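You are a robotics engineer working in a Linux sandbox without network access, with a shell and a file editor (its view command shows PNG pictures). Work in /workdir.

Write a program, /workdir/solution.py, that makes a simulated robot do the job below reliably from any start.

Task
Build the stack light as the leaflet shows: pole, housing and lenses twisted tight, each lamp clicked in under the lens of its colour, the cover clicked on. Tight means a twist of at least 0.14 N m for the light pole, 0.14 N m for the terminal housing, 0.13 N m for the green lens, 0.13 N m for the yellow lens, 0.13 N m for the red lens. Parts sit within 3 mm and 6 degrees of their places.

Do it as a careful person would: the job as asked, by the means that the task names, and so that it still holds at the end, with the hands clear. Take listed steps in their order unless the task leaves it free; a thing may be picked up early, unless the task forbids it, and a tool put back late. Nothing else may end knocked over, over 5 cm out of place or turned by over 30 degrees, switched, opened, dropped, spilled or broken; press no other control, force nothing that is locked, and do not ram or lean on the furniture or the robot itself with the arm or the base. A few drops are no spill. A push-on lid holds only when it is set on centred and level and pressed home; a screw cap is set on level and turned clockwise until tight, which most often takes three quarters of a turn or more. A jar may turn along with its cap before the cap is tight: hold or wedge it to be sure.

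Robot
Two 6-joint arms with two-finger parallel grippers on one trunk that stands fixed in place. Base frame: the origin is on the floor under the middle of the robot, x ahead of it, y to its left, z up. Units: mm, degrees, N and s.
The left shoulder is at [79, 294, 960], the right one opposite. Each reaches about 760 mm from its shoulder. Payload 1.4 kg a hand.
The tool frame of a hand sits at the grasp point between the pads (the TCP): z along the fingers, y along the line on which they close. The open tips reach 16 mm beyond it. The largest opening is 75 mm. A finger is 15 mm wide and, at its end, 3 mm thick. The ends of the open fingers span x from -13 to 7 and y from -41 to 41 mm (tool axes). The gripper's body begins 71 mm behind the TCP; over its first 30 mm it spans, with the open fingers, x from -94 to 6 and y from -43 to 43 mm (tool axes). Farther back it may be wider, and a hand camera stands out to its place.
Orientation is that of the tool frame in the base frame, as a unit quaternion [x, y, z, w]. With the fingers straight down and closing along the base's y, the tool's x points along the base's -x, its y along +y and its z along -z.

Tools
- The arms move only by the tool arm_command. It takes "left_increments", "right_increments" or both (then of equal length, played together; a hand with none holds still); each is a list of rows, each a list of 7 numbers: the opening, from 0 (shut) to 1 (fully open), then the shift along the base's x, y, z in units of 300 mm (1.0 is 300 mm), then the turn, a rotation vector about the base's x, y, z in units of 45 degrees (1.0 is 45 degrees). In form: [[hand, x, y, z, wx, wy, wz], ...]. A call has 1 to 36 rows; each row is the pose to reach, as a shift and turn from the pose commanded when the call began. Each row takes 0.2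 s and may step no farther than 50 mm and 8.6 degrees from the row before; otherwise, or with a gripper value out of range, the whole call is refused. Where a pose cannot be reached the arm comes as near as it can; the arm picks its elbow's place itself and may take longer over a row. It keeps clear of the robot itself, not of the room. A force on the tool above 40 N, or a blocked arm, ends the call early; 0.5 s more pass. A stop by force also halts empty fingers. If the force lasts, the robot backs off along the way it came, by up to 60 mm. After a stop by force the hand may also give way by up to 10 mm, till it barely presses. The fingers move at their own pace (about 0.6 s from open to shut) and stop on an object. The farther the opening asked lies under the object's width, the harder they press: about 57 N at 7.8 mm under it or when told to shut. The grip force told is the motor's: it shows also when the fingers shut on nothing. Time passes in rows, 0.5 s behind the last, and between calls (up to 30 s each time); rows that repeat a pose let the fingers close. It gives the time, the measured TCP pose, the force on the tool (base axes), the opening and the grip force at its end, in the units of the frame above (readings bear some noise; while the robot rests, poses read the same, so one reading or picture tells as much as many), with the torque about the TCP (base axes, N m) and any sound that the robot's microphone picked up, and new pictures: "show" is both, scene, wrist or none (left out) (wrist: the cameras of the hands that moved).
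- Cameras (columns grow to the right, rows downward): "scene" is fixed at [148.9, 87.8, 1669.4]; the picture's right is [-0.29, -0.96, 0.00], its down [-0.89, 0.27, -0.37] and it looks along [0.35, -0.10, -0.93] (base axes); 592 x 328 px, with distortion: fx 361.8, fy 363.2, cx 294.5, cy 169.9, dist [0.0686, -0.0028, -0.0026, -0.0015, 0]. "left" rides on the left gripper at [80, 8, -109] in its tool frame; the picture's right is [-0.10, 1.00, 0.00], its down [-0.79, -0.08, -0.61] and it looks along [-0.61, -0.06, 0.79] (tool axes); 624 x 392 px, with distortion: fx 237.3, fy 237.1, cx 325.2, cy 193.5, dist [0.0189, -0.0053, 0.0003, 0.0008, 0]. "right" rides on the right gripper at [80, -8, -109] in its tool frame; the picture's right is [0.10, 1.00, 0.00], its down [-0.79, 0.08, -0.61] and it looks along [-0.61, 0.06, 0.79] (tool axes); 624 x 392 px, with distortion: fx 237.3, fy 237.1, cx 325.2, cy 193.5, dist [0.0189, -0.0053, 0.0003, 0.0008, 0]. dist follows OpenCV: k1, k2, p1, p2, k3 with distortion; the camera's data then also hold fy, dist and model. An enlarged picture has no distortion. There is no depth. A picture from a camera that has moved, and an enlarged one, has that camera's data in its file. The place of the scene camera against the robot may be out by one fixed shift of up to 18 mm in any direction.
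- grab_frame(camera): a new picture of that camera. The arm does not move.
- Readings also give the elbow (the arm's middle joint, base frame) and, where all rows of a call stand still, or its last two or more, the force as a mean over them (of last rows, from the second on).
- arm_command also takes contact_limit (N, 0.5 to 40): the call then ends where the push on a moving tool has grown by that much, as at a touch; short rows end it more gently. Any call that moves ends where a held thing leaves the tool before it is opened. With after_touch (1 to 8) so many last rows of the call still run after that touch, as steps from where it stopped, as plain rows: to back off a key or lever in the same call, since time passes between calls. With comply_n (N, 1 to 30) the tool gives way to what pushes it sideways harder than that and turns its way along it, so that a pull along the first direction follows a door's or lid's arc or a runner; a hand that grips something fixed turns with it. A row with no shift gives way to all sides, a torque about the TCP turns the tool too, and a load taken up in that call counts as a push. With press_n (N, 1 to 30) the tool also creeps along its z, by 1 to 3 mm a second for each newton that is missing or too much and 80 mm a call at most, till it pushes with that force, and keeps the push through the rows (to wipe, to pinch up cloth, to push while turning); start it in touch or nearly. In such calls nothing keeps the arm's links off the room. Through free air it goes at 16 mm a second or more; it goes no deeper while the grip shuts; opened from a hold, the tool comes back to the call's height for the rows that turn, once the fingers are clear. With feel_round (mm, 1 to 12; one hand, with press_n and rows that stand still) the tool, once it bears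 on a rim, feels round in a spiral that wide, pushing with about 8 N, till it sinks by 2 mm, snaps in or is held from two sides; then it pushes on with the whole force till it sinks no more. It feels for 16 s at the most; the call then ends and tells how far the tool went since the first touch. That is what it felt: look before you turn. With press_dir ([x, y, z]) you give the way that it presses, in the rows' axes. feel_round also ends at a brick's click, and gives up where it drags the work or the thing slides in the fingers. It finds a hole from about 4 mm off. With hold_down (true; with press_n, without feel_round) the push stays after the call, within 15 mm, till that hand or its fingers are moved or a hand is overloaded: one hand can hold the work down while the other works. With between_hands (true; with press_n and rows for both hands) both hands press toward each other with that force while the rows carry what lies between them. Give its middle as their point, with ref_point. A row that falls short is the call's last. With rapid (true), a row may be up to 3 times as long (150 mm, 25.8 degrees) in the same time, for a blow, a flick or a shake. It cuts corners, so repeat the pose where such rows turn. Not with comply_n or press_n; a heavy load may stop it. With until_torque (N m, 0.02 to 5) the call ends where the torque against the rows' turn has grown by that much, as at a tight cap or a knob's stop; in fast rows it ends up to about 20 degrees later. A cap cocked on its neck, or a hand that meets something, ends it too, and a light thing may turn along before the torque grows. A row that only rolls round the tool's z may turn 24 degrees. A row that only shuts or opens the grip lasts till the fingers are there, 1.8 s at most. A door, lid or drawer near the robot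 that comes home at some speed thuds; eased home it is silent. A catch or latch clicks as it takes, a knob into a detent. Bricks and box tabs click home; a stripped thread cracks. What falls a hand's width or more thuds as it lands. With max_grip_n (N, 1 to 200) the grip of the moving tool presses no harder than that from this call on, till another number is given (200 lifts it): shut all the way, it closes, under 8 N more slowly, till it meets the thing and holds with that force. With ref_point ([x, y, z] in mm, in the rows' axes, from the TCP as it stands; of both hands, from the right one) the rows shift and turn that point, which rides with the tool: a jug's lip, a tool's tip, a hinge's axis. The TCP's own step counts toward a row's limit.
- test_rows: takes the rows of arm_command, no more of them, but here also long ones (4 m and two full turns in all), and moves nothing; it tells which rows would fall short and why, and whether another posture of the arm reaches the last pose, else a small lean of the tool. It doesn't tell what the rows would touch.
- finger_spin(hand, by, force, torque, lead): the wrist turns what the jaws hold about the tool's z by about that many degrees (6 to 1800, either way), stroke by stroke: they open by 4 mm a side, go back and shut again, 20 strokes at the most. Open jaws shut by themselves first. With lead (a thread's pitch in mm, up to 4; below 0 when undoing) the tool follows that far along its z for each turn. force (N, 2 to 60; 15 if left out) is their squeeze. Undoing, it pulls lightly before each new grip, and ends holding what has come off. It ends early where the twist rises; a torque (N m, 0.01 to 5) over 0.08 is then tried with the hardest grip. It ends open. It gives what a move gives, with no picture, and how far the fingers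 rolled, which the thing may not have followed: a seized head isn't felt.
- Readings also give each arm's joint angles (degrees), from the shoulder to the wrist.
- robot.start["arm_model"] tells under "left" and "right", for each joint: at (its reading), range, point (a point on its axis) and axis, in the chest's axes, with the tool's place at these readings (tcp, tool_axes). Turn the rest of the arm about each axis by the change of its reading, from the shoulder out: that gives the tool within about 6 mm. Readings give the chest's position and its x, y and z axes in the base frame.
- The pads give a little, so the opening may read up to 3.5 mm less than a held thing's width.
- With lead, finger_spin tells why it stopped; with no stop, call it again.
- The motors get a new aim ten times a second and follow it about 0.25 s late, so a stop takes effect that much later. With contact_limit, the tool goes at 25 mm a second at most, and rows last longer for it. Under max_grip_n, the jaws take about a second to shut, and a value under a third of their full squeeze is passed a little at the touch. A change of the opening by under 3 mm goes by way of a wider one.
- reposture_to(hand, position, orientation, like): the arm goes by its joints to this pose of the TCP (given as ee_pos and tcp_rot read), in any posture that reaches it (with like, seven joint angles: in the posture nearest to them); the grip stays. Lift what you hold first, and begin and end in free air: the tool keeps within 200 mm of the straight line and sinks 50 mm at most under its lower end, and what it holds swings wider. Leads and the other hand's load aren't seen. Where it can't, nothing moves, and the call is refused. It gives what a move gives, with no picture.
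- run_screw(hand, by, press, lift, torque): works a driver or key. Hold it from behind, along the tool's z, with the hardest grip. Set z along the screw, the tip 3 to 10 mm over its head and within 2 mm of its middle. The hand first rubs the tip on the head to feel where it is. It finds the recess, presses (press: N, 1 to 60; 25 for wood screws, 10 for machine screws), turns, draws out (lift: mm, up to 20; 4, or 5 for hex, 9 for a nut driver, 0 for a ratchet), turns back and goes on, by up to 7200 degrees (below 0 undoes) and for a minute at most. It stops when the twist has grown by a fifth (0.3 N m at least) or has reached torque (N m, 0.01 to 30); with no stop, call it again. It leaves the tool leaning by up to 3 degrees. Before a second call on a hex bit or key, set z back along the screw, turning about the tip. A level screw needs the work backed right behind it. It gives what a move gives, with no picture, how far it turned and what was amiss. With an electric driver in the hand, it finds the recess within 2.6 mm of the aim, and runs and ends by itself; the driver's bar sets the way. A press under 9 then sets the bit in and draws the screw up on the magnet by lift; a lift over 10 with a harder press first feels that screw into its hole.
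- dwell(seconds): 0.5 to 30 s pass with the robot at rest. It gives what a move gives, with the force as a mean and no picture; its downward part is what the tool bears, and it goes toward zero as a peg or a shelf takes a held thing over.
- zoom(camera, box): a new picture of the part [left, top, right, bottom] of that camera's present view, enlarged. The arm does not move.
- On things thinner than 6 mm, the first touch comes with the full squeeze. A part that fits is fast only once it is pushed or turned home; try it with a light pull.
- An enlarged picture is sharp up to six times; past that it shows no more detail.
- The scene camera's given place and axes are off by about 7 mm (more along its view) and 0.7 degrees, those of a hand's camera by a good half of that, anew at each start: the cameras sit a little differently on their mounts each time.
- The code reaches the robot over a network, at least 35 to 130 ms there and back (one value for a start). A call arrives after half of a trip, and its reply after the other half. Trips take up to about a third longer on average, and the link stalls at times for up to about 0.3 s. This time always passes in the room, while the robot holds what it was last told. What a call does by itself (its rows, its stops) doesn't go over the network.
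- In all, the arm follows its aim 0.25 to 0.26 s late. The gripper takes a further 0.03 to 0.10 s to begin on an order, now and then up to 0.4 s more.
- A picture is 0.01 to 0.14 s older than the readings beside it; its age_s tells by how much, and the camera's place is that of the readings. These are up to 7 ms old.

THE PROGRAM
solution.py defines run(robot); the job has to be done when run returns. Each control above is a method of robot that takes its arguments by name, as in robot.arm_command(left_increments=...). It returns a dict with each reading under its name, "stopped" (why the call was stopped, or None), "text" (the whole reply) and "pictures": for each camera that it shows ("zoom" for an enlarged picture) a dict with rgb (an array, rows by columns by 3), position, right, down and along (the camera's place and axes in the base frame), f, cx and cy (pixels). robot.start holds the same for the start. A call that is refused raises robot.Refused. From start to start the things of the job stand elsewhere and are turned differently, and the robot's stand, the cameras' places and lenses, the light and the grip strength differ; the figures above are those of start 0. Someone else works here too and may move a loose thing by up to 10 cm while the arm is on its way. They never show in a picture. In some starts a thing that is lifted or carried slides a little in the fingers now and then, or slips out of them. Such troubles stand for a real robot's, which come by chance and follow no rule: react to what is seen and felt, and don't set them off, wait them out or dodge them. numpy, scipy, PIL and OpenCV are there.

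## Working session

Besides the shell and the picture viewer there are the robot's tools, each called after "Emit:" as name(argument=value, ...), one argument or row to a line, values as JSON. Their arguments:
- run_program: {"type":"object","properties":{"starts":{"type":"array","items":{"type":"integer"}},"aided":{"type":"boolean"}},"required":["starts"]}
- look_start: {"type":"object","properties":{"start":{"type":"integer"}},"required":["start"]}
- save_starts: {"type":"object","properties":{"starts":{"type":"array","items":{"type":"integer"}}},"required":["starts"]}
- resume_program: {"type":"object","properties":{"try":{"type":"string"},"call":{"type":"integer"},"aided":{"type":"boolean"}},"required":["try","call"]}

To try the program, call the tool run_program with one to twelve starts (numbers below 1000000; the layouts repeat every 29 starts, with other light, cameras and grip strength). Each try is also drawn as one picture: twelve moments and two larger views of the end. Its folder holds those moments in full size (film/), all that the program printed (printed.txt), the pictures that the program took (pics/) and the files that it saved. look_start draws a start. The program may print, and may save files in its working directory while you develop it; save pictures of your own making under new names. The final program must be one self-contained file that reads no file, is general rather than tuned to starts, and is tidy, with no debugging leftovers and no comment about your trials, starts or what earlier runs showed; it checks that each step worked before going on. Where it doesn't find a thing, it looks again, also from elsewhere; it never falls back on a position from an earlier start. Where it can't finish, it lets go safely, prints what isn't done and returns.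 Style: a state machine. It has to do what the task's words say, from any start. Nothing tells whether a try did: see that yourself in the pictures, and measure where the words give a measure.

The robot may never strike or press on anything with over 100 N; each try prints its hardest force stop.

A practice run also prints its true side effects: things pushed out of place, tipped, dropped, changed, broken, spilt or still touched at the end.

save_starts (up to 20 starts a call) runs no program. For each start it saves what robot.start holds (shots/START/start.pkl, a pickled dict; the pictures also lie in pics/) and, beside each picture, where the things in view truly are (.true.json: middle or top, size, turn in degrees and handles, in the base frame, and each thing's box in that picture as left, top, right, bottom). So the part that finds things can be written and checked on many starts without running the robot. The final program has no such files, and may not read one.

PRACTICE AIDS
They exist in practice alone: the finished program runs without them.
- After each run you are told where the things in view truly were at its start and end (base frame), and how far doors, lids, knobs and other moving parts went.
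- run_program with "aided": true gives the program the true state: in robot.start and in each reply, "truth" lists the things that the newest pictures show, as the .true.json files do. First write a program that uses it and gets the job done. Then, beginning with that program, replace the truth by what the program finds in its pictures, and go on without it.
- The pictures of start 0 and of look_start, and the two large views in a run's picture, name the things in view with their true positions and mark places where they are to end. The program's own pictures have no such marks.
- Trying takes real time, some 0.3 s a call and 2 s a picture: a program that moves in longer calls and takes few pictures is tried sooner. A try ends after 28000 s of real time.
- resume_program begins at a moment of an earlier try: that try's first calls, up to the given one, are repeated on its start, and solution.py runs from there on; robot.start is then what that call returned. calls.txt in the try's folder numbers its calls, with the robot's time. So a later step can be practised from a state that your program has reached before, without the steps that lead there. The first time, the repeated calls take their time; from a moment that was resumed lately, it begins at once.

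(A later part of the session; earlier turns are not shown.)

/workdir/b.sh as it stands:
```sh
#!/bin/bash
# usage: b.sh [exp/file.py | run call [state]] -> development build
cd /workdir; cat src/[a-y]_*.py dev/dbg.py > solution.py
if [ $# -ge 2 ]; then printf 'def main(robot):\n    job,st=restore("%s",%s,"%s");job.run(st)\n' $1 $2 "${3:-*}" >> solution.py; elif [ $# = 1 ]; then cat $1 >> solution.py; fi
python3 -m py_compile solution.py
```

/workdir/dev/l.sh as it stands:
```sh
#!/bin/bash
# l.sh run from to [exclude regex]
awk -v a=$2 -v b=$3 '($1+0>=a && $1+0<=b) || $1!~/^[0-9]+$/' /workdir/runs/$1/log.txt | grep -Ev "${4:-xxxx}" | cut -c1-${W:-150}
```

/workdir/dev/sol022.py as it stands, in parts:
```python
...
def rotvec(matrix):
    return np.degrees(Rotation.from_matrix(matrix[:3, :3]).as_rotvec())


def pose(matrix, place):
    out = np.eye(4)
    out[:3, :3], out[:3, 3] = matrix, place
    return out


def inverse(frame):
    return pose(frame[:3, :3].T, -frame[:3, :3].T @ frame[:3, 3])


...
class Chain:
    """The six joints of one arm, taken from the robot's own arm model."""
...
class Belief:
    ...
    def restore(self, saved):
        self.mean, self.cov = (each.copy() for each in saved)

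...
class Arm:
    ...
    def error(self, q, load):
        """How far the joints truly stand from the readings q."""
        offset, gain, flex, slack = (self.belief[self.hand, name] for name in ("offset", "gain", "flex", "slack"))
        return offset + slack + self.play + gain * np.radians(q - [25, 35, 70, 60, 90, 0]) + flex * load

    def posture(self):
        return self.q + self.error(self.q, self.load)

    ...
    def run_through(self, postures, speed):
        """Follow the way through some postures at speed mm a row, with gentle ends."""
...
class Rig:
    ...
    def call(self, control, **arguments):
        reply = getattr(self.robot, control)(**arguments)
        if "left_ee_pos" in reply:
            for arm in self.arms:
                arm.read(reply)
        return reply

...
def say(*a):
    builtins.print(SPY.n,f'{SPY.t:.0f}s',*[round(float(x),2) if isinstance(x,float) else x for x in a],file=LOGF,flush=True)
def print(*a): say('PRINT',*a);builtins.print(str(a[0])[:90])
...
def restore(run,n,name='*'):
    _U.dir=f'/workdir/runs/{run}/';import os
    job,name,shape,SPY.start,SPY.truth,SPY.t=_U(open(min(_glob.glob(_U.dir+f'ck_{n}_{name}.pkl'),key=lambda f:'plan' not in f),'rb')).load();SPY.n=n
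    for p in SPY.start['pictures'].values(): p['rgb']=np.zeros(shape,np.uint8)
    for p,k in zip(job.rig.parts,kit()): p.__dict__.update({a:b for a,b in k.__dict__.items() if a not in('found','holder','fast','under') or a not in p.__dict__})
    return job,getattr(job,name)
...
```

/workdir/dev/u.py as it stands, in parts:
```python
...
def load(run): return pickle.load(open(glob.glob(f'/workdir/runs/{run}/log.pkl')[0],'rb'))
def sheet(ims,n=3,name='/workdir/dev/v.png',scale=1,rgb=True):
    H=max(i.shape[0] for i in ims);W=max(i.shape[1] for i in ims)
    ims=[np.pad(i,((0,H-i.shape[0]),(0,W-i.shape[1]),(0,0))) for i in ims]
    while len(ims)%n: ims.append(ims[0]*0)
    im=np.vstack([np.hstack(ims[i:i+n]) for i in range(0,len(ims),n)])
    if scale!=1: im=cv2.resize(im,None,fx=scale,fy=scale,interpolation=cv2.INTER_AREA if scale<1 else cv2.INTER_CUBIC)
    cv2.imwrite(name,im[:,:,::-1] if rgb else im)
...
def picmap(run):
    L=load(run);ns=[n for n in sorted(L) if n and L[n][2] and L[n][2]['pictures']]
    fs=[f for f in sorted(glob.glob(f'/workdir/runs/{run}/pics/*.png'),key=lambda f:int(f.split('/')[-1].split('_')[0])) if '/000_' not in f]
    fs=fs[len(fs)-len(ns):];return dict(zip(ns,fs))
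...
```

View /workdir/dev/v1.png

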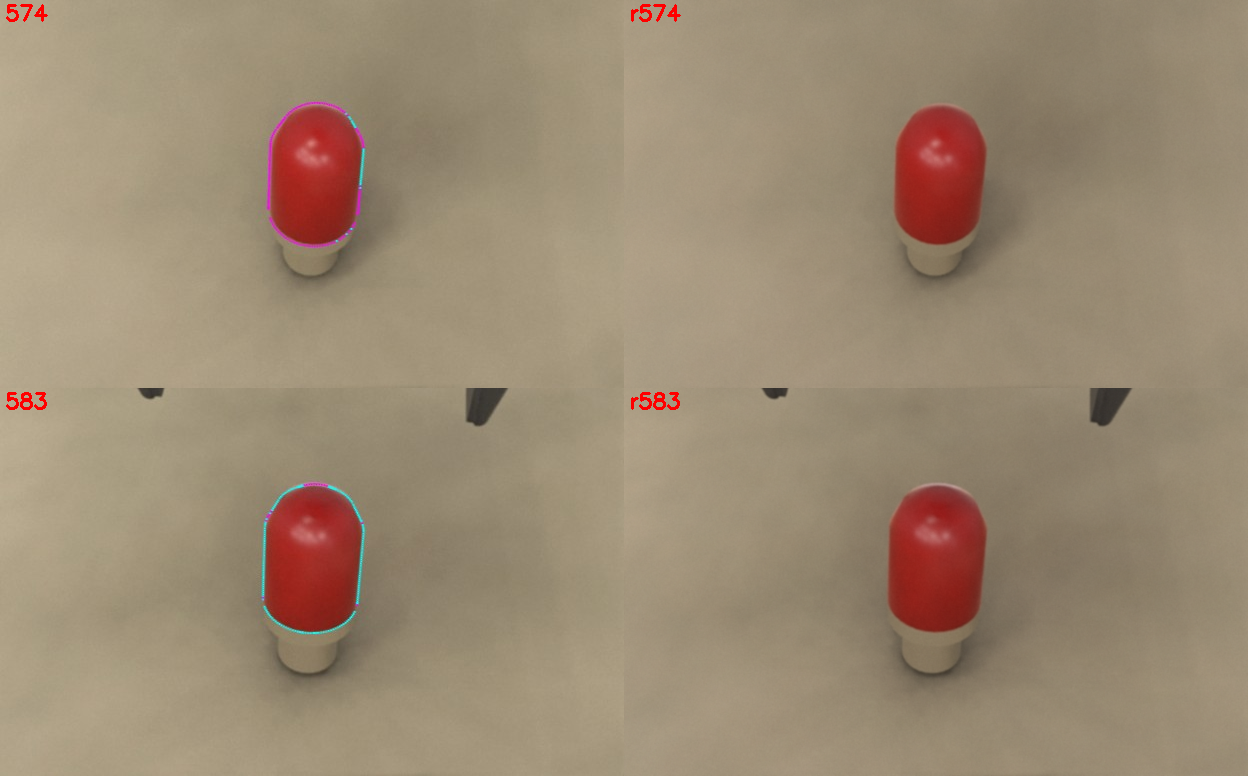

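View /workdir/dev/v2.png

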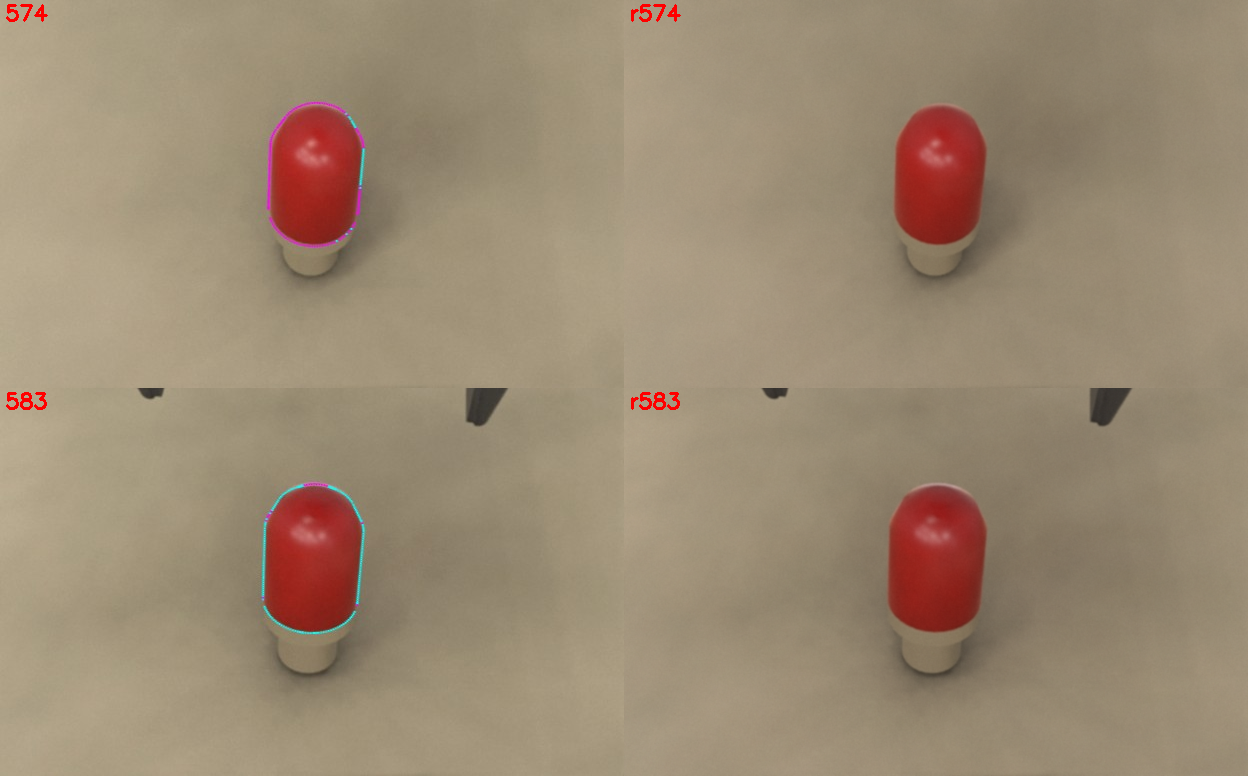

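```bash
cd /workdir/dev; cat > o.py <<'E'
from u import *
import os
run=sys.argv[1];ims=[]
if os.path.exists('/workdir/dev/v.png'): os.remove('/workdir/dev/v.png')
for n in sys.argv[2:]:
    if '_' in n: run=n;continue
    f=picmap(run).get(int(n[1:]),'') if n[0]=='r' else f'/tmp/rp/{run}/o{int(n[1:]):04d}.jpg' if n[0]=='t' else f'/workdir/runs/{run}/o{int(n):04d}.jpg'
    if not os.path.exists(f): print('missing',n);continue
    im=cv2.imread(f);im=im[::-1,::-1].copy() if n[0]=='r' else im;cv2.putText(im,n,(5,20),0,.7,(0,0,255),2);ims.append(im)
sheet(ims,min(len(ims),2 if len(ims)==4 else 3),rgb=False,scale=1 if len(ims) in(1,2,4) else .8)
E
python3 o.py 022_start1 58 62 80 022_start8 500 509 517 022_start4 400 401 416; python3 - <<'E'
from u import *
np.set_printoptions(precision=1,suppress=True,linewidth=200)
L=load('022_start8')
for n in (483,484,485,498,499,500,507,508,509,515,516,517):
    r=L[n][2];print(n,L[n][0],r.get('time'),r.get('left_joint angles'),r.get('left_ee_pos'),r.get('left_contact_force'),[ (p['age_s'],p['position']) for p in r['pictures'].values()])
E
```

```text
483 zoom None None None None [(0.083, array([201.8, -80.7, 957.9]))]
484 arm_command 981.2 [25.5, 71.1, 0.0, 26.4, 50.8, 89.0, 1.5] [608.3, 34.3, 845.6] [2.1, -1.1, 0.2] []
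485 grab_frame None None None None [(0.086, array([497.1,  95.4, 896. ]))]
498 arm_command 1011.6 [25.7, 58.0, 0.0, 57.1, 46.9, 89.4, 1.7] [530.1, 70.0, 808.2] [-1.6, 0.5, -1.6] []
499 arm_command 1014.6 [25.6, 74.4, 0.0, 21.1, 54.8, 89.3, 1.9] [603.8, 35.3, 836.5] [-0.2, -0.7, -0.7] []
500 grab_frame None None None None [(0.089, array([494.9,  94.1, 893.1]))]
507 arm_command 1030.1 [20.5, 59.2, 0.0, 47.5, 54.9, 89.4, 2.1] [557.7, 110.6, 840.1] [-1.5, 1.1, -0.5] []
508 arm_command 1032.8 [25.1, 74.4, 0.0, 22.1, 53.0, 89.2, 2.1] [609.3, 38.0, 834.0] [-0.7, -0.7, -1.1] []
509 grab_frame None None None None [(0.078, array([497.6,  96.9, 885.8]))]
515 arm_command 1045.6 [25.7, 58.2, 0.0, 57.6, 46.5, 89.3, 2.0] [529.0, 70.3, 804.4] [-1.4, 2.0, -0.2] []
516 arm_command 1048.6 [25.6, 74.3, 0.0, 22.6, 53.3, 89.2, 2.2] [604.8, 34.8, 831.4] [2.2, -0.9, -0.8] []
517 grab_frame None None None None [(0.065, array([495.6,  93.1, 887.6]))]
```

View /workdir/dev/v.png

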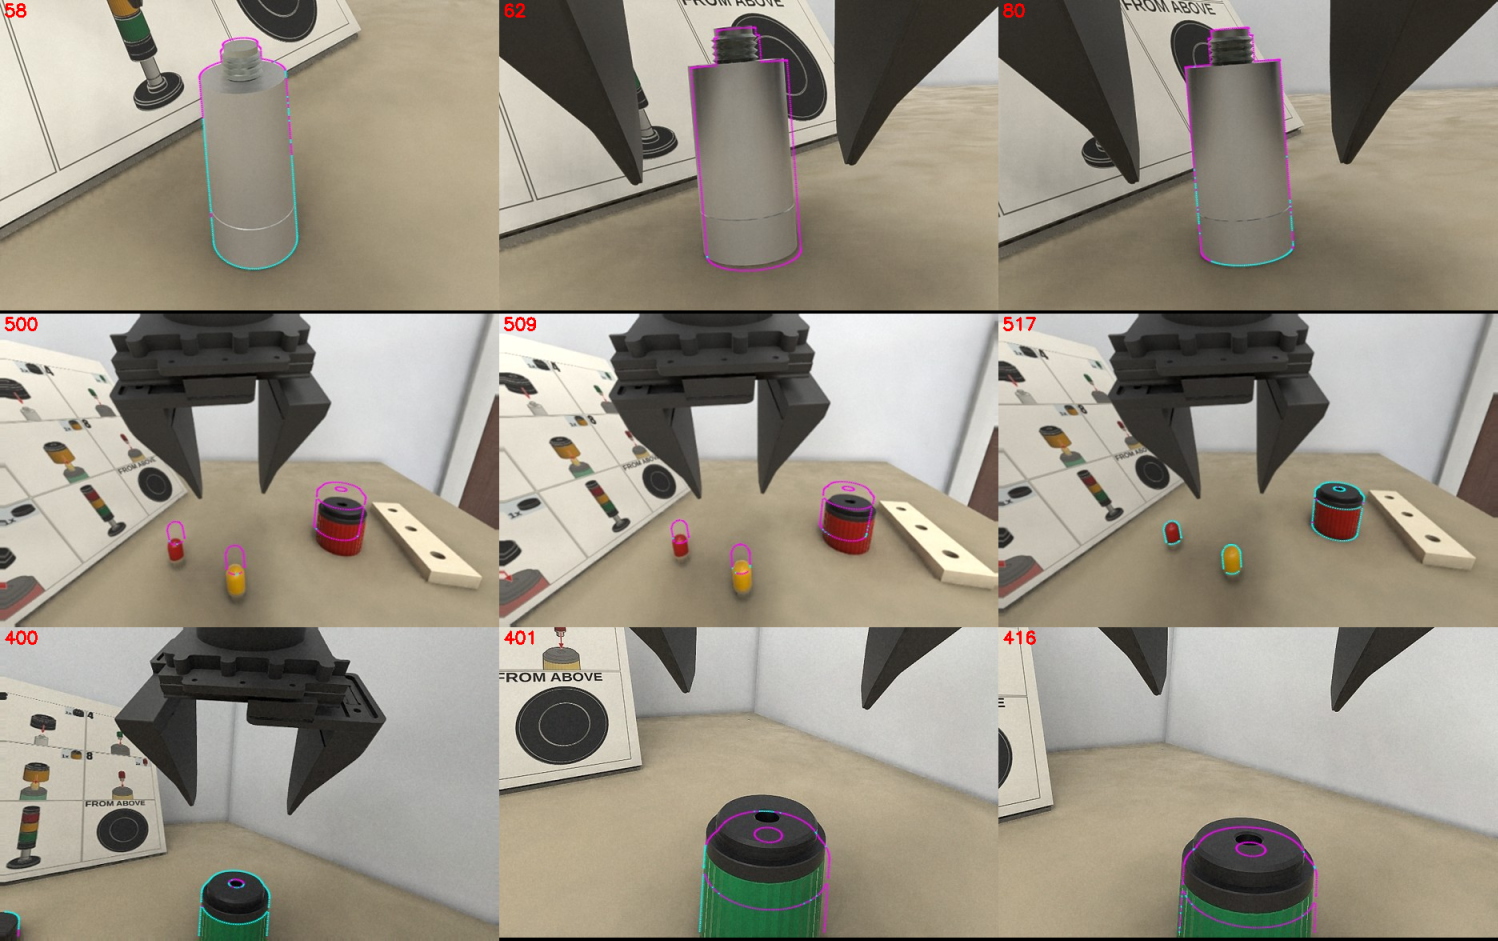

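```bash
cd /workdir/dev; cat > t17.py <<'E'
from u import *
import sol022 as S
np.set_printoptions(precision=1,suppress=True,linewidth=200)
for run in sys.argv[1:]:
    L=load(run);st=L[0][2];ch={h:S.Chain(st,h) for h in S.SIDE}
    def cam(p): return S.pose(np.array([p['right'],p['down'],p['along']]).T,p['position'])
    def tool(r,h): return S.pose(S.Rotation.from_quat(r[h+'_tcp_rot']).as_matrix(),r[h+'_ee_pos'])
    M={h:S.inverse(tool(st,h))@cam(st['pictures'][h]) for h in S.SIDE};last=st;E=[]
    for n in sorted(L)[1:]:
        nm,k,r=L[n]
        if not r: continue
        if 'left_ee_pos' in r: last=r
        for p in r['pictures'].values():
            h=k['camera'];T=cam(p)@S.inverse(M[h]);T0=tool(last,h);d=(T-T0)[:3,3];a=S.rotvec(T@S.inverse(T0));E.append([np.linalg.norm(d),np.linalg.norm(a)])
            if E[-1][0]>1.2 or E[-1][1]>0.4: print(run,n,h,d,a,last[h+'_joint angles'])
    print(run,np.percentile(E,[50,90,99],axis=0).T.round(2).tolist())
E
python3 t17.py 022_start8 022_start4 022_start1 022_start3 022_start2 022_start6
```

```text
022_start8 120 left [-1.1  0.5  0.6] [0.1 0.1 0.1] [7.6, 28.1, 0.0, 113.2, 42.5, 89.6, 98.9]
022_start8 137 left [-1.1  0.8  0.2] [0.1 0.1 0.1] [7.9, 27.7, 0.0, 113.5, 42.3, 89.3, 99.0]
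022_start8 154 left [-1.2  0.6  0.3] [ 0.1 -0.   0.1] [7.9, 27.8, 0.0, 113.5, 42.3, 89.3, 98.9]
022_start8 170 left [-1.4  0.4  0.1] [0.1 0.1 0.1] [8.0, 28.1, 0.0, 113.6, 41.9, 89.3, 99.0]
022_start8 187 left [-1.1  0.6  0.1] [ 0.1  0.1 -0. ] [7.8, 28.3, 0.0, 113.5, 41.7, 89.3, 98.7]
022_start8 261 left [-1.3  0.5  0.4] [0.1 0.  0.1] [8.0, 23.0, 0.0, 109.7, 50.7, 89.5, 99.0]
022_start8 279 left [-1.1  0.4  0. ] [ 0. -0. -0.] [8.1, 23.4, 0.0, 109.3, 51.0, 89.3, 98.9]
022_start8 296 left [-1.6  0.5  0.2] [0. 0. 0.] [8.2, 23.2, 0.0, 109.6, 50.5, 89.3, 99.1]
022_start8 314 left [-1.3  0.7  0.5] [ 0.1 -0.1  0. ] [8.1, 23.3, 0.0, 109.8, 50.3, 89.2, 98.8]
022_start8 349 left [-1.4  0.6  0. ] [0.1 0.1 0. ] [8.2, 23.5, 0.0, 110.0, 50.0, 89.3, 98.9]
022_start8 366 right [1.  0.1 3. ] [ 0.1 -0.4  0.1] [3.1, 72.8, 0.0, 35.9, 27.9, 87.7, -1.0]
022_start8 469 left [-1.2  0.4  0.2] [0.2 0.  0. ] [8.4, 19.8, 0.0, 105.2, 58.4, 89.6, 98.9]
022_start8 488 left [-1.3  0.7 -1.1] [ 0.   0.2 -0. ] [25.5, 71.8, 0.0, 34.8, 42.3, 89.0, 1.9]
022_start8 500 left [ 0.9 -0.8  2.9] [-0.2 -0.4 -0. ] [25.6, 74.4, 0.0, 21.1, 54.8, 89.3, 1.9]
022_start8 509 left [-1.2  0.5 -1.8] [0.1 0.3 0.2] [25.1, 74.4, 0.0, 22.1, 53.0, 89.2, 2.1]
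022_start8 510 left [ 3.8 -2.1  8.5] [-0.6 -1.3  0.2] [25.1, 74.4, 0.0, 22.1, 53.0, 89.2, 2.1]
022_start8 517 left [ 0.8 -1.   2.7] [-0.2 -0.4  0. ] [25.6, 74.3, 0.0, 22.6, 53.3, 89.2, 2.2]
022_start8 518 left [ 1.1 -1.1  3.2] [-0.2 -0.5  0. ] [25.6, 74.3, 0.0, 22.6, 53.3, 89.2, 2.2]
022_start8 612 left [-1.3  0.9  0. ] [0.1 0.  0.1] [8.7, 16.5, 0.0, 98.3, 68.4, 89.5, 98.8]
022_start8 756 left [-1.3  0.6  0.1] [0.1 0.1 0. ] [8.8, 14.0, 0.0, 91.3, 78.3, 89.6, 98.9]
022_start8 [[0.49, 0.81, 3.13], [0.11, 0.18, 0.43]]
022_start4 90 left [ 0.6  1.1 -0. ] [0.1 0.1 0.1] [22.1, 16.3, 0.0, 130.1, 32.4, 88.5, 96.6]
022_start4 91 right [ 1.3  0.  -0. ] [0.1 0.1 0.1] [33.3, 15.2, 0.0, 127.6, 16.5, 59.0, -47.0]
022_start4 123 left [0.7 1.1 0. ] [0.1 0.1 0.1] [22.0, 16.2, 0.0, 130.5, 32.2, 88.3, 96.5]
022_start4 139 left [0.6 1.3 0.1] [0.1 0.1 0. ] [22.0, 16.4, 0.0, 130.5, 31.9, 88.4, 96.2]
022_start4 140 right [ 1.2  0.3 -0. ] [0.1 0.1 0. ] [33.3, 15.1, 0.0, 127.6, 16.5, 58.9, -47.1]
022_start4 155 left [0.4 1.3 0.1] [ 0.  -0.   0.1] [22.1, 16.8, 0.0, 130.6, 31.6, 88.4, 96.3]
022_start4 156 right [ 1.2  0.2 -0. ] [0.1 0.2 0.1] [33.3, 15.0, 0.0, 127.6, 16.4, 58.9, -47.1]
022_start4 172 right [ 1.3  0.  -0. ] [ 0.1  0.2 -0. ] [33.3, 15.0, 0.0, 127.6, 16.4, 58.8, -47.2]
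022_start4 183 right [ 1.5 -0.1  0. ] [ 0.2  0.2 -0. ] [33.3, 15.0, 0.0, 127.6, 16.4, 58.8, -47.2]
022_start4 261 left [-1.1  1.3  0.1] [-0.1  0.2  0. ] [38.9, 4.3, 0.0, 116.3, 57.5, 88.0, -95.1]
022_start4 271 left [0.5 1.2 0.2] [0.1 0.1 0. ] [22.0, 10.5, 0.0, 126.9, 41.3, 88.4, 96.3]
022_start4 287 left [0.6 1.3 0.1] [ 0.1 -0.   0.1] [21.9, 10.8, 0.0, 126.3, 41.8, 88.3, 96.1]
022_start4 304 left [ 0.8  1.3 -0.2] [0.1 0.1 0.1] [21.9, 11.0, 0.0, 126.6, 41.3, 88.3, 95.9]
022_start4 320 left [ 0.4  1.2 -0.1] [0.2 0.1 0.1] [22.1, 11.1, 0.0, 126.5, 41.3, 88.4, 96.1]
022_start4 401 right [-1.1 -0.7 -2.3] [-0.   0.3  0. ] [21.3, 73.7, 0.0, 28.1, 31.9, 101.5, 12.1]
022_start4 412 right [ 0.5 -0.1  1.5] [ 0.2 -0.3  0.1] [21.3, 79.8, 0.0, 23.4, 33.9, 102.2, 12.7]
022_start4 415 right [-0.8 -0.6 -2. ] [-0.1  0.1  0. ] [23.8, 74.7, 0.0, 28.5, 27.2, 114.1, 20.6]
022_start4 416 right [-1.9 -0.8 -3.8] [-0.2  0.3  0. ] [23.8, 74.7, 0.0, 28.5, 27.2, 114.1, 20.6]
022_start4 425 right [-1.3 -0.6 -2.6] [-0.1  0.3 -0. ] [24.0, 72.0, 0.0, 33.7, 24.6, 114.5, 20.8]
022_start4 429 right [1.1 0.1 1.1] [ 0.2 -0.3  0. ] [20.3, 71.8, 0.0, 22.8, 68.6, 92.4, 3.6]
022_start4 431 right [1.4 0.7 3.1] [ 0.3 -0.6  0.1] [23.8, 69.6, 0.0, 39.0, 24.9, 114.2, 20.5]
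022_start4 432 right [3.  1.5 5.9] [ 0.5 -1.   0.1] [23.8, 69.6, 0.0, 39.0, 24.9, 114.2, 20.5]
022_start4 516 right [ 1.1 -0.5 -0.3] [ 0.1  0.  -0.3] [58.9, -13.0, 0.0, 137.1, 19.5, 89.5, 1.2]
022_start4 653 right [ 1.1 -0.1 -0.9] [ 0.   0.2 -0. ] [58.7, -16.9, 0.0, 128.1, 31.4, 89.9, 0.9]
022_start4 656 left [0.3 1.3 0.1] [0.1 0.1 0.1] [22.3, 3.5, 0.0, 113.9, 61.3, 88.3, 95.7]
022_start4 672 left [-1.   1.3  0.1] [-0.1  0.1  0.1] [50.3, 32.4, 0.0, 93.0, 46.6, 63.8, -74.0]
022_start4 673 left [-1.   1.3  0. ] [-0.1  0.1  0.1] [50.3, 32.4, 0.0, 93.0, 46.6, 63.8, -74.0]
022_start4 675 left [-0.5  1.2  0.1] [-0.1  0.   0.1] [50.7, 36.1, 0.0, 97.3, 37.9, 63.8, -73.9]
022_start4 678 left [-0.9  1.4  0.3] [-0.1  0.1  0.2] [50.7, 39.9, 0.0, 99.0, 32.6, 63.6, -74.1]
022_start4 [[0.82, 1.2, 3.03], [0.15, 0.23, 0.37]]
022_start1 99 left [ 0.7 -1.2  0. ] [ 0.1 -0.  -0.1] [21.5, 15.7, 0.0, 96.6, 68.0, 89.3, -52.4]
022_start1 165 left [ 0.4 -1.2 -0.1] [ 0.1 -0.   0. ] [21.4, 15.7, 0.0, 96.4, 68.1, 89.0, -52.3]
022_start1 [[0.57, 1.08, 1.31], [0.1, 0.16, 0.21]]
022_start3 4 left [ 1.4 -0.2 -0.1] [0.1 0.1 0. ] [21.3, 15.8, 0.0, 96.5, 66.3, 89.7, -53.3]
022_start3 127 right [-0.9 -0.9  0.2] [0.1 0.  0. ] [24.8, 5.5, 0.0, 138.9, 13.4, 57.3, -52.3]
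022_start3 130 right [-0.9 -0.9  0.2] [0.1 0.  0. ] [24.8, 5.5, 0.0, 138.9, 13.4, 57.3, -52.3]
022_start3 134 right [-0.9 -0.9  0.3] [0.1 0.1 0.1] [24.8, 5.5, 0.0, 139.0, 13.4, 57.3, -52.3]
022_start3 149 right [-0.9 -1.1 -0.1] [ 0.1  0.1 -0.1] [24.8, 5.5, 0.0, 139.2, 13.2, 57.3, -52.3]
022_start3 165 right [-1.  -1.1 -0.1] [0.1 0.  0.2] [24.8, 5.5, 0.0, 139.3, 13.1, 57.2, -52.3]
022_start3 181 right [-1. -1. -0.] [0.2 0.  0. ] [24.8, 5.5, 0.0, 139.3, 13.0, 57.2, -52.4]
022_start3 236 left [ 1.2  0.1 -0.6] [0.  0.1 0.1] [37.4, 5.4, 0.0, 116.7, 33.5, 89.4, 0.3]
022_start3 237 left [ 1.2  0.1 -0.6] [0.  0.1 0.1] [37.4, 5.4, 0.0, 116.7, 33.5, 89.4, 0.3]
022_start3 245 right [-1.2 -0.1  0.1] [0.1 0.  0. ] [56.3, -12.7, 0.0, 132.5, 29.2, 90.6, 1.0]
022_start3 268 left [ 1.2 -0.3 -0. ] [0.1 0.1 0.1] [37.3, 27.6, 0.0, 85.3, 67.5, 89.8, -0.4]
022_start3 269 left [ 1.2 -0.3 -0. ] [0.1 0.1 0.1] [37.3, 27.6, 0.0, 85.3, 67.5, 89.8, -0.4]
022_start3 305 left [-0.3 -1.2 -0.2] [-0.1 -0.1  0. ] [30.5, 22.3, 0.0, 110.7, 47.8, 89.7, 97.1]
022_start3 339 right [-1.  -0.6 -0.3] [ 0.1 -0.   0. ] [37.4, -15.8, 0.0, 146.2, 14.1, 70.4, -25.5]
022_start3 356 right [-1.1 -0.6 -0.3] [0.2 0.1 0. ] [37.4, -15.8, 0.0, 146.1, 14.1, 70.4, -25.5]
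022_start3 366 right [-1.  -0.7 -0.3] [0.2 0.  0. ] [37.4, -15.8, 0.0, 146.1, 14.1, 70.4, -25.6]
022_start3 386 left [ 1.5 -0.4 -0.4] [0.1 0.1 0.1] [-15.2, -1.7, 0.0, 124.7, 64.3, 51.7, -99.2]
022_start3 388 left [ 1.5 -0.4 -0.4] [0.1 0.1 0. ] [-15.1, -1.7, 0.0, 124.7, 64.3, 51.7, -99.2]
022_start3 393 left [ 1.6 -0.3 -0.5] [0.1 0.  0. ] [-15.1, -1.7, 0.0, 124.7, 64.3, 51.7, -99.2]
022_start3 399 left [ 1.4 -0.4 -0.3] [ 0.1  0.1 -0. ] [-15.1, -1.7, 0.0, 124.7, 64.3, 51.7, -99.2]
022_start3 403 left [ 1.4 -0.5 -0.4] [ 0.1  0.1 -0. ] [-15.1, -1.7, 0.0, 124.7, 64.3, 51.7, -99.2]
022_start3 406 left [ 1.4 -0.5 -0.5] [ 0.1  0.1 -0. ] [-15.1, -1.7, 0.0, 124.7, 64.3, 51.7, -99.2]
022_start3 411 left [ 1.4 -0.5 -0.4] [ 0.1  0.1 -0. ] [-15.1, -1.7, 0.0, 124.7, 64.3, 51.6, -99.2]
022_start3 452 right [-1.3 -0.4 -0.2] [ 0.1 -0.1 -0. ] [56.2, -25.3, 0.0, 144.3, 21.2, 90.7, 1.8]
022_start3 455 right [-1.3 -0.4 -0.2] [ 0.1 -0.1 -0. ] [56.2, -25.3, 0.0, 144.3, 21.2, 90.7, 1.8]
022_start3 459 right [-1.2 -0.4 -0.2] [0.1 0.1 0. ] [56.3, -25.3, 0.0, 144.4, 21.1, 90.8, 1.8]
022_start3 471 left [ 1.3 -0.5 -0.3] [0.1 0.  0.1] [41.7, 24.1, 0.0, 82.8, 74.0, 89.3, -36.1]
022_start3 472 right [-1.3 -0.5 -0.2] [ 0.1 -0.   0. ] [56.3, -25.3, 0.0, 144.5, 21.1, 90.9, 1.8]
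022_start3 525 left [ 1.1 -0.1 -0.6] [0.1 0.1 0.1] [37.4, 1.8, 0.0, 114.7, 37.3, 89.6, 0.6]
022_start3 597 right [-1.1 -0.6 -0.2] [0.1 0.  0. ] [57.0, -27.5, 0.0, 134.8, 32.9, 91.1, 1.5]
022_start3 600 right [-1.1 -0.6 -0.2] [0.1 0.  0. ] [57.0, -27.5, 0.0, 134.8, 32.9, 91.1, 1.5]
022_start3 604 right [-1.2 -0.6 -0.3] [0.2 0.1 0. ] [57.0, -27.5, 0.0, 134.8, 32.8, 91.1, 1.5]
022_start3 616 left [ 1.2 -0.3 -0.2] [0.2 0.  0.1] [41.7, 23.0, 0.0, 73.7, 84.0, 89.5, -36.8]
022_start3 617 right [-1.3 -0.6 -0.2] [ 0.2 -0.   0. ] [57.1, -27.6, 0.0, 134.9, 32.8, 91.2, 1.5]
022_start3 721 right [-1.1 -0.6 -0.1] [ 0. -0.  0.] [57.1, -14.3, 0.0, 119.7, 34.0, 90.9, 1.3]
022_start3 749 left [ 1.3 -0.4 -0.5] [0.1 0.1 0. ] [22.9, -5.8, 0.0, 149.6, 12.6, 67.9, -39.1]
022_start3 750 left [ 1.3 -0.4 -0.5] [0.1 0.1 0. ] [22.9, -5.8, 0.0, 149.6, 12.6, 67.9, -39.1]
022_start3 752 left [ 1.2 -0.7 -0.7] [0.1 0.1 0. ] [22.8, 5.8, 0.0, 154.2, -3.7, 67.6, -39.4]
022_start3 769 right [-1.  -0.7 -0.1] [0.1 0.  0.1] [57.3, -13.9, 0.0, 109.1, 43.7, 91.1, 1.2]
022_start3 [[0.96, 1.27, 1.57], [0.13, 0.18, 0.22]]
022_start2 4 left [ 0.1 -1.6  0.1] [-0.1 -0.2  0.1] [21.1, 16.0, 0.0, 96.7, 66.0, 89.6, -53.5]
022_start2 99 left [-1.3  0.1 -0.1] [-0.1  0.1 -0. ] [23.2, 29.0, 0.0, 110.8, 39.7, 90.3, 95.8]
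022_start2 115 left [-1.3  0.   0.1] [-0.1  0.2  0.1] [23.3, 29.1, 0.0, 110.7, 39.8, 90.4, 95.4]
022_start2 131 left [-1.3  0.3 -0.3] [-0.1  0.1  0. ] [23.4, 29.1, 0.0, 110.9, 39.6, 90.4, 95.7]
022_start2 164 left [-1.4  0.4 -0.2] [-0.1  0.1  0. ] [23.4, 29.4, 0.0, 111.0, 39.2, 90.3, 95.8]
022_start2 180 left [-1.2  0.1 -0.1] [-0.1  0.1 -0.1] [23.4, 29.5, 0.0, 111.1, 39.0, 90.4, 95.8]
022_start2 195 left [-0.3 -1.4  0.5] [-0.1 -0.   0.1] [55.1, 38.6, 0.0, 85.1, 38.8, 70.9, -50.2]
022_start2 196 left [-0.3 -1.4  0.6] [-0.1 -0.   0.1] [55.1, 38.6, 0.0, 85.1, 38.8, 70.9, -50.2]
022_start2 198 left [-0.2 -1.7  0.4] [-0.2 -0.1  0.1] [55.1, 41.6, 0.0, 87.8, 33.3, 70.7, -50.5]
022_start2 202 left [-0.3 -1.2  0.5] [-0.  -0.1  0. ] [55.1, 45.7, 0.0, 90.5, 26.1, 70.6, -50.5]
022_start2 230 right [-1.   0.5  0.6] [-0. -0.  0.] [53.6, -9.5, 0.0, 141.1, 9.9, 88.7, 0.6]
022_start2 236 left [-1.3  0.2 -0.1] [-0.   0.1 -0. ] [23.2, 24.6, 0.0, 106.9, 48.1, 90.2, 95.6]
022_start2 237 right [-1.   0.4  0.6] [-0.   0.1  0.1] [53.6, -9.5, 0.0, 141.1, 9.9, 88.7, 0.5]
022_start2 252 left [-1.3  0.4 -0.1] [-0.1  0.2  0. ] [23.2, 24.4, 0.0, 107.3, 47.8, 90.3, 95.4]
022_start2 253 right [-1.1  0.4  0.7] [-0.1  0.   0. ] [53.6, -9.6, 0.0, 141.2, 9.9, 88.8, 0.5]
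022_start2 269 left [-1.3  0.  -0.1] [-0.1  0.2  0. ] [23.2, 24.8, 0.0, 107.0, 47.8, 90.2, 95.5]
022_start2 270 right [-1.1  0.5  0.4] [ 0.  -0.1  0.1] [53.6, -9.6, 0.0, 141.2, 9.8, 88.9, 0.5]
022_start2 286 left [-1.4  0.2 -0.3] [-0.2  0.2  0. ] [23.2, 24.7, 0.0, 107.4, 47.4, 90.2, 95.7]
022_start2 287 right [-1.1  0.5  0.4] [-0.1  0.   0.1] [53.6, -9.7, 0.0, 141.2, 9.8, 89.0, 0.5]
022_start2 303 left [-1.3 -0.  -0.2] [-0.1  0.2 -0.1] [23.2, 25.0, 0.0, 107.2, 47.5, 90.2, 95.6]
022_start2 320 left [-1.4  0.  -0.3] [-0.1  0.2 -0.1] [23.2, 25.1, 0.0, 107.4, 47.2, 90.2, 95.6]
022_start2 441 left [-1.5  0.1 -0.3] [-0.1  0.2  0.1] [23.5, 21.2, 0.0, 102.8, 55.4, 90.3, 95.7]
022_start2 442 right [-0.8  0.9  0.3] [0.  0.  0.1] [53.4, -14.0, 0.0, 136.0, 19.4, 88.6, 0.4]
022_start2 455 right [-0.9  1.   0.3] [-0.  -0.   0.1] [53.5, -14.0, 0.0, 136.1, 19.3, 88.7, 0.4]
022_start2 551 right [-1.2  0.5  0.2] [0.  0.  0.2] [53.5, -16.1, 0.0, 126.9, 30.6, 88.6, 0.4]
022_start2 557 left [-1.5 -0.1 -0.3] [-0.2  0.2  0. ] [23.5, 18.7, 0.0, 95.5, 65.3, 90.3, 95.4]
022_start2 691 left [-1.4  0.3 -0.1] [-0.1  0.3  0. ] [23.3, 17.6, 0.0, 86.3, 75.9, 90.3, 95.3]
022_start2 741 right [-0.9  0.6  0.5] [-0.   0.1  0.2] [54.1, -3.6, 0.0, 99.1, 45.0, 89.4, 0.5]
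022_start2 748 right [-1.   0.6  0.6] [-0.   0.1  0.2] [54.1, -3.6, 0.0, 99.1, 45.0, 89.4, 0.5]
022_start2 [[0.85, 1.21, 1.56], [0.12, 0.18, 0.27]]
022_start6 4 left [ 1.2 -0.1 -0. ] [ 0.1 -0.1 -0. ] [21.1, 15.8, 0.0, 96.4, 66.6, 89.7, -53.2]
022_start6 10 left [ 1.2  0.5 -0.1] [ 0.  -0.1 -0. ] [50.1, 21.9, 0.0, 96.5, 65.0, 90.4, 0.3]
022_start6 50 left [1.3 0.2 0.2] [ 0. -0. -0.] [45.2, 46.2, 0.0, 74.2, 53.7, 90.4, 5.0]
022_start6 88 left [ 1.3  0.2 -0.1] [ 0.1  0.  -0.1] [36.0, 0.6, 0.0, 139.0, 17.7, 79.5, -20.0]
022_start6 106 left [ 1.1  0.3 -0.3] [ 0.1 -0.1  0.1] [36.2, 4.6, 0.0, 141.1, 11.4, 79.7, -19.8]
022_start6 109 left [ 1.4  0.6 -0.3] [-0.1 -0.   0. ] [36.3, 5.3, 0.0, 142.5, 7.9, 79.6, -19.7]
022_start6 113 left [ 1.2  0.3 -0. ] [ 0.  -0.1 -0. ] [36.4, 7.6, 0.0, 142.8, 7.2, 79.6, -19.7]
022_start6 142 left [-0.6 -1.1  0.1] [-0.1 -0.   0. ] [30.7, 16.0, 0.0, 131.1, 33.6, 90.7, 100.1]
022_start6 203 left [-0.8 -0.9  0.2] [-0.1  0.1  0.1] [30.6, 16.5, 0.0, 131.4, 32.7, 90.6, 99.7]
022_start6 218 left [-0.4 -1.3  0. ] [-0.  -0.   0.1] [30.7, 16.6, 0.0, 131.1, 32.8, 90.5, 100.0]
022_start6 289 left [-0.4 -1.3  0. ] [-0.   0.1 -0. ] [30.7, 10.0, 0.0, 126.8, 43.6, 90.5, 99.9]
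022_start6 322 left [-0.8 -1.   0.2] [-0.   0.1 -0. ] [30.7, 10.5, 0.0, 127.0, 43.0, 90.4, 99.9]
022_start6 354 left [-0.7 -1.  -0.1] [ 0. -0. -0.] [30.7, 10.7, 0.0, 127.3, 42.7, 90.5, 99.9]
022_start6 367 left [ 1.2  0.3 -0.2] [ 0. -0. -0.] [50.2, 30.2, 0.0, 97.8, 26.6, 90.1, 5.2]
022_start6 437 left [-0.5 -1.2  0.1] [-0.  0.  0.] [30.4, 6.5, 0.0, 122.1, 52.0, 90.5, 99.8]
022_start6 449 left [ 1.2  0.2 -0. ] [ 0.  -0.1  0. ] [40.5, 13.1, 0.0, 98.0, 69.0, 90.6, -4.7]
022_start6 490 left [ 1.6  0.3 -0.2] [-0.   0.  -0.1] [54.5, 15.9, 0.0, 119.6, 19.6, 85.1, -7.1]
022_start6 491 left [ 1.7  0.3 -0.2] [-0.1  0.  -0.1] [54.5, 15.9, 0.0, 119.6, 19.6, 85.1, -7.1]
022_start6 493 left [1.5 0.1 0.2] [-0. -0.  0.] [54.6, 19.0, 0.0, 121.6, 14.3, 84.9, -7.3]
022_start6 541 right [-0.1 -0.9 -0.5] [-0.2 -0.1 -0.3] [61.1, -26.9, 0.0, 134.2, 35.8, 88.5, -3.6]
022_start6 567 left [ 1.6 -0.3  0.1] [ 0.1 -0.1 -0. ] [13.6, 16.3, 0.0, 109.2, 54.6, 70.7, -84.7]
022_start6 621 right [-0.6 -0.8 -0.7] [-0.1 -0.  -0. ] [61.4, -13.8, 0.0, 119.8, 36.8, 89.0, -2.8]
022_start6 626 right [-0.6 -0.9 -0.6] [-0.1 -0.  -0. ] [61.4, -13.8, 0.0, 119.8, 36.7, 89.0, -2.8]
022_start6 641 right [-0.1 -1.2  0.1] [-0.2 -0.  -0.1] [60.9, 42.9, 0.0, 31.3, 82.6, 89.8, -3.4]
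022_start6 675 left [ 1.1  0.6 -0.2] [ 0. -0. -0.] [38.7, -13.3, 0.0, 116.8, 49.6, 90.3, 4.1]
022_start6 690 right [-0.  -0.9 -0.6] [-0.1 -0.1 -0.4] [61.4, -26.5, 0.0, 123.3, 46.3, 88.7, -3.6]
022_start6 [[0.83, 1.17, 1.56], [0.11, 0.23, 0.29]]
```

```bash
cd /workdir; cat > exp/x2.py <<'E'
def main(robot):
    job,st=restore("022_start8",510,"recover");rig=job.rig;arm=rig.arms[0]
    def watch(n):
        z=[]
        for i in range(n): r=rig.call('dwell',seconds=0.5);z.append(r['left_ee_pos'][2])
        say('Z',np.array(z)-z[-1],arm.q,arm.aim-arm.q)
    watch(14)
    q0=arm.posture()
    for sh,el,wr in ((74,22,53),(78,30,40),(70,35,40),(65,25,55),(60,22,60),(80,40,20),(72,45,25)):
        for sp in (44,15):
            arm.run_through([np.array([q0[0],50,50,50,90,0])],44)
            arm.run_through([np.array([q0[0],sh,el,wr,90,0])+arm.error(arm.q,arm.load)],sp);say(sp,arm.tool()[:3,3]);watch(7)
E
./b.sh exp/x2.py
```

```text
(no output)
```

Emit:
resume_program(
  try="022_start8",
  call=510,
)

```text
start 8: the program ran to its end; ended at 1233 s after 140 calls; force stops 0; side effects: none; picture: runs/023_start8/film.png
truly, at the start (base frame, mm): light foot middle [482.0, 233.0, 754.0], turned -40.0 degrees; light pole middle [319.0, 107.0, 769.0], turned 45.0 degrees; terminal housing middle [380.0, 135.0, 760.0], turned 148.0 degrees; green lamp insert middle [715.0, -256.0, 757.0], turned 150.0 degrees; green lens middle [415.0, -77.0, 766.0], turned -48.0 degrees; yellow lamp insert middle [607.0, 31.0, 757.0], turned 114.0 degrees; yellow lens middle [467.0, 64.0, 766.0], turned 162.0 degrees; red lamp insert middle [677.0, 67.0, 757.0], turned 81.0 degrees; red lens middle [602.0, -109.0, 766.0], turned -35.0 degrees; top cover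 middle [557.0, 163.0, 747.0], turned 123.0 degrees; guard post middle [292.0, 248.0, 755.0], turned -45.0 degrees; guard post middle [240.0, 292.0, 755.0], turned -45.0 degrees; lamp holder middle [559.0, -184.0, 747.0], turned -45.0 degrees
truly, at the end (base frame, mm): light foot middle [385.0, 203.0, 754.0], turned -109.0 degrees; light pole middle [385.0, 203.0, 790.0], turned 3.0 degrees; terminal housing middle [385.0, 203.0, 830.0], turned 72.0 degrees; green lamp insert middle [385.0, 203.0, 858.0], turned 178.0 degrees; green lens middle [385.0, 203.0, 871.0], turned -132.0 degrees; yellow lamp insert middle [607.0, 31.0, 757.0], turned 114.0 degrees; yellow lens middle [467.0, 64.0, 766.0], turned 162.0 degrees; red lamp insert middle [677.0, 67.0, 757.0], turned 81.0 degrees; red lens middle [602.0, -109.0, 766.0], turned -35.0 degrees; top cover middle [557.0, 163.0, 747.0], turned 123.0 degrees; lamp holder middle [559.0, -184.0, 747.0], turned -45.0 degrees; stack light leaflet middle [794.0, 220.0, 873.0], turned -47.0 degrees; guard post middle [292.0, 248.0, 755.0], turned -45.0 degrees
```

```bash
cd /workdir; cut -c1-200 runs/023*/log.txt
```

```text
524 1049s Z [ 0.2  0.1  0.1  0.   0.   0.  -0.1 -0.1 -0.1  0.1  0.   0.   0.   0. ] [25.15 74.28 21.22 53.15 89.21  2.2 ] [ 0.06 -0.66  0.55  0.36  0.01 -0.26]
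526 1054s 44 [614.31  35.98 864.45]
533 1062s Z [0.8 0.7 0.5 0.4 0.3 0.1 0. ] [25.24 72.91 21.11 54.21 89.82 -0.  ] [ 0.05  0.48  0.87 -1.44  0.19  0.01]
535 1067s 15 [611.79  36.43 851.79]
542 1075s Z [0.5 0.4 0.3 0.2 0.1 0.1 0. ] [25.32 73.   22.22 53.04 89.89  0.1 ] [-0.03  0.4  -0.24 -0.27  0.11 -0.1 ]
544 1080s 44 [624.74  30.25 788.96]
551 1088s Z [0.8 0.7 0.5 0.4 0.2 0.1 0. ] [25.31 76.67 30.19 39.5  89.9   0.3 ] [-0.02  0.7  -0.24  0.38  0.1  -0.3 ]
553 1094s 15 [619.99  32.39 781.23]
560 1102s Z [0.2 0.2 0.2 0.1 0.1 0.  0. ] [25.31 76.38 31.88 39.08 89.9   0.2 ] [-0.02  1.   -1.95  0.82  0.1  -0.2 ]
562 1107s 44 [620.29  31.87 832.6 ]
569 1114s Z [-0.3 -0.2 -0.2 -0.1 -0.1 -0.1  0. ] [25.35 69.27 35.4  40.12 89.91  0.3 ] [-0.06  0.14 -0.49 -0.28  0.09 -0.29]
571 1120s 15 [620.11  31.69 831.22]
578 1128s Z [-0.3 -0.2 -0.1  0.   0.1  0.1  0. ] [25.38 69.23 35.81 39.69 89.91  0.2 ] [-0.08  0.18 -0.9   0.16  0.09 -0.19]
580 1133s 44 [605.51  38.48 925.62]
587 1140s Z [0.5 0.4 0.3 0.2 0.1 0.  0. ] [25.33 63.37 26.23 54.97 89.89  0.2 ] [-0.03  1.08 -1.27 -0.27  0.11 -0.2 ]
589 1145s 15 [606.39  37.91 927.73]
596 1153s Z [1.  0.9 0.7 0.4 0.3 0.2 0. ] [25.36 64.59 23.51 56.42 89.91  0.2 ] [-0.07 -0.14  1.46 -1.73  0.09 -0.19]
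598 1158s 44 [598.03  41.62 974.64]
605 1166s Z [-0.2 -0.2 -0.1 -0.1 -0.1  0.   0. ] [25.38 59.69 22.91 59.43 89.9   0.2 ] [-0.09 -0.19 -0.93  0.15  0.1  -0.19]
607 1171s 15 [598.8   41.65 980.28]
614 1178s Z [0.5 0.4 0.3 0.2 0.2 0.1 0. ] [25.28 59.53 21.82 59.51 89.91  0.2 ] [ 0.01 -0.03  0.17  0.08  0.1  -0.19]
616 1184s 44 [644.5   20.09 756.32]
623 1192s Z [0.7 0.4 0.2 0.1 0.  0.  0. ] [25.38 77.26 40.21 20.83 89.61 -0.  ] [-0.08  2.1  -0.32 -0.9   0.4   0.01]
625 1199s 15 [639.7   22.08 755.59]
632 1206s Z [0. 0. 0. 0. 0. 0. 0.] [25.43 76.71 40.61 22.41 89.79 -0.1 ] [-0.14  2.66 -0.72 -2.46  0.21  0.1 ]
634 1211s 44 [625.81  28.89 773.3 ]
641 1219s Z [-0.8 -0.7 -0.6 -0.5 -0.2 -0.1  0. ] [25.37 71.89 44.71 25.81 89.91  0.1 ] [-0.07 -0.49  0.16 -0.86  0.09 -0.09]
643 1225s 15 [627.01  28.24 776.9 ]
650 1233s Z [0. 0. 0. 0. 0. 0. 0.] [25.4  71.31 45.52 25.11 89.9   0.1 ] [-0.1   0.09 -0.65 -0.17  0.1  -0.1 ]
650 1233s real 167.93 cpu 1.49
```

```bash
cd /workdir/dev; python3 o.py 022_start6 32 r39 022_start4 107 022_start5 264 r265 022_start1 r62; ./l.sh 022_start3 38 50; ./l.sh 022_start5 226 234
```

```text
38 97s settle l [ 0.13 -0.3   0.61 -0.53  0.21 -0.01] [-0.54 -0.7   0.56] 2.0 [14.23  6.2   1.4 ] 0.0
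39 97s obs left x2.5 F0.89
39 97s pickmiss [-0.25  0.06  0.81]
40 99s clasp 32.9 34.0
41 100s REPLY ['stopped in row 3 (left hand): the arm was blocked; the commanded pose is now the measured one']
42 101s PRINT pick (light foot): stopped in row 3 (left hand): the arm was blocked; the commanded pose is now the measured one
42 101s STATE recover F  F2 P2 H2 g3 G2 y2 Y1 r2 R1 C2
43 103s REPLY ['stopped in row 3 (left hand): the arm was blocked; the commanded pose is now the measured one']
44 104s PRINT recover (light foot): stopped in row 3 (left hand): the arm was blocked; the commanded pose is now the measured one
44 104s STATE plan F  F2 P2 H2 g3 G2 y2 Y1 r2 R1 C2
44 104s STATE set_down F  F2 P2 H2 g3 G2 y2 Y1 r2 R1 C2
46 106s obs left x1.0 F0.77 g0.92 G0.90 y1.00 Y0.78 r1.00
46 106s obs left x1.0 F0.78 g0.92 G0.90 y1.00 Y0.78 r1.00
47 106s obs left x2.3 F0.82
47 106s inhand [16.22 -0.17 24.51 -0.74  0.   -0.68]
49 109s obs left x1.0 F0.34 G0.50 Y0.84 r1.00
49 109s obs left x1.0 F0.88 G0.50 Y0.85 r1.00
49 109s JUMP light foot 0.34 0.88 [-1.14  0.04  0.56  0.07 -0.   -0.07]
50 114s settle l [0.18 0.26 0.63 0.24 0.02 0.13] [-5.55  0.36 -7.01] 3 [13.19  5.83  1.25] 0.0
226 488s obs left x2.3 H0.60
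226 488s obs left x2.3 H0.58
226 488s pickmiss [-0.44  1.27 -1.05]
227 490s clasp 48.8 50.0
229 495s REPLY ['stopped in row 10 (left hand): the held thing left the tool; the commanded pose is now the measured one']
230 496s PRINT pick (terminal housing): stopped in row 10 (left hand): the held thing left the tool; the commanded pose is now the measured one
230 496s STATE recover H  F2 P2 H150t180 g1 G1 y1 Y2 r2 R2 C2
232 498s STATE plan H  F2 P2 H?[274.0, -251.0, 760.0]t180 g1 G1 y1 Y2 r2 R2 C2
232 498s STATE search H  F2 P2 H?[274.0, -251.0, 760.0]t180 g1 G1 y1 Y2 r2 R2 C2
234 502s obs left x1.0 g1.00 G1.00 Y0.97
```

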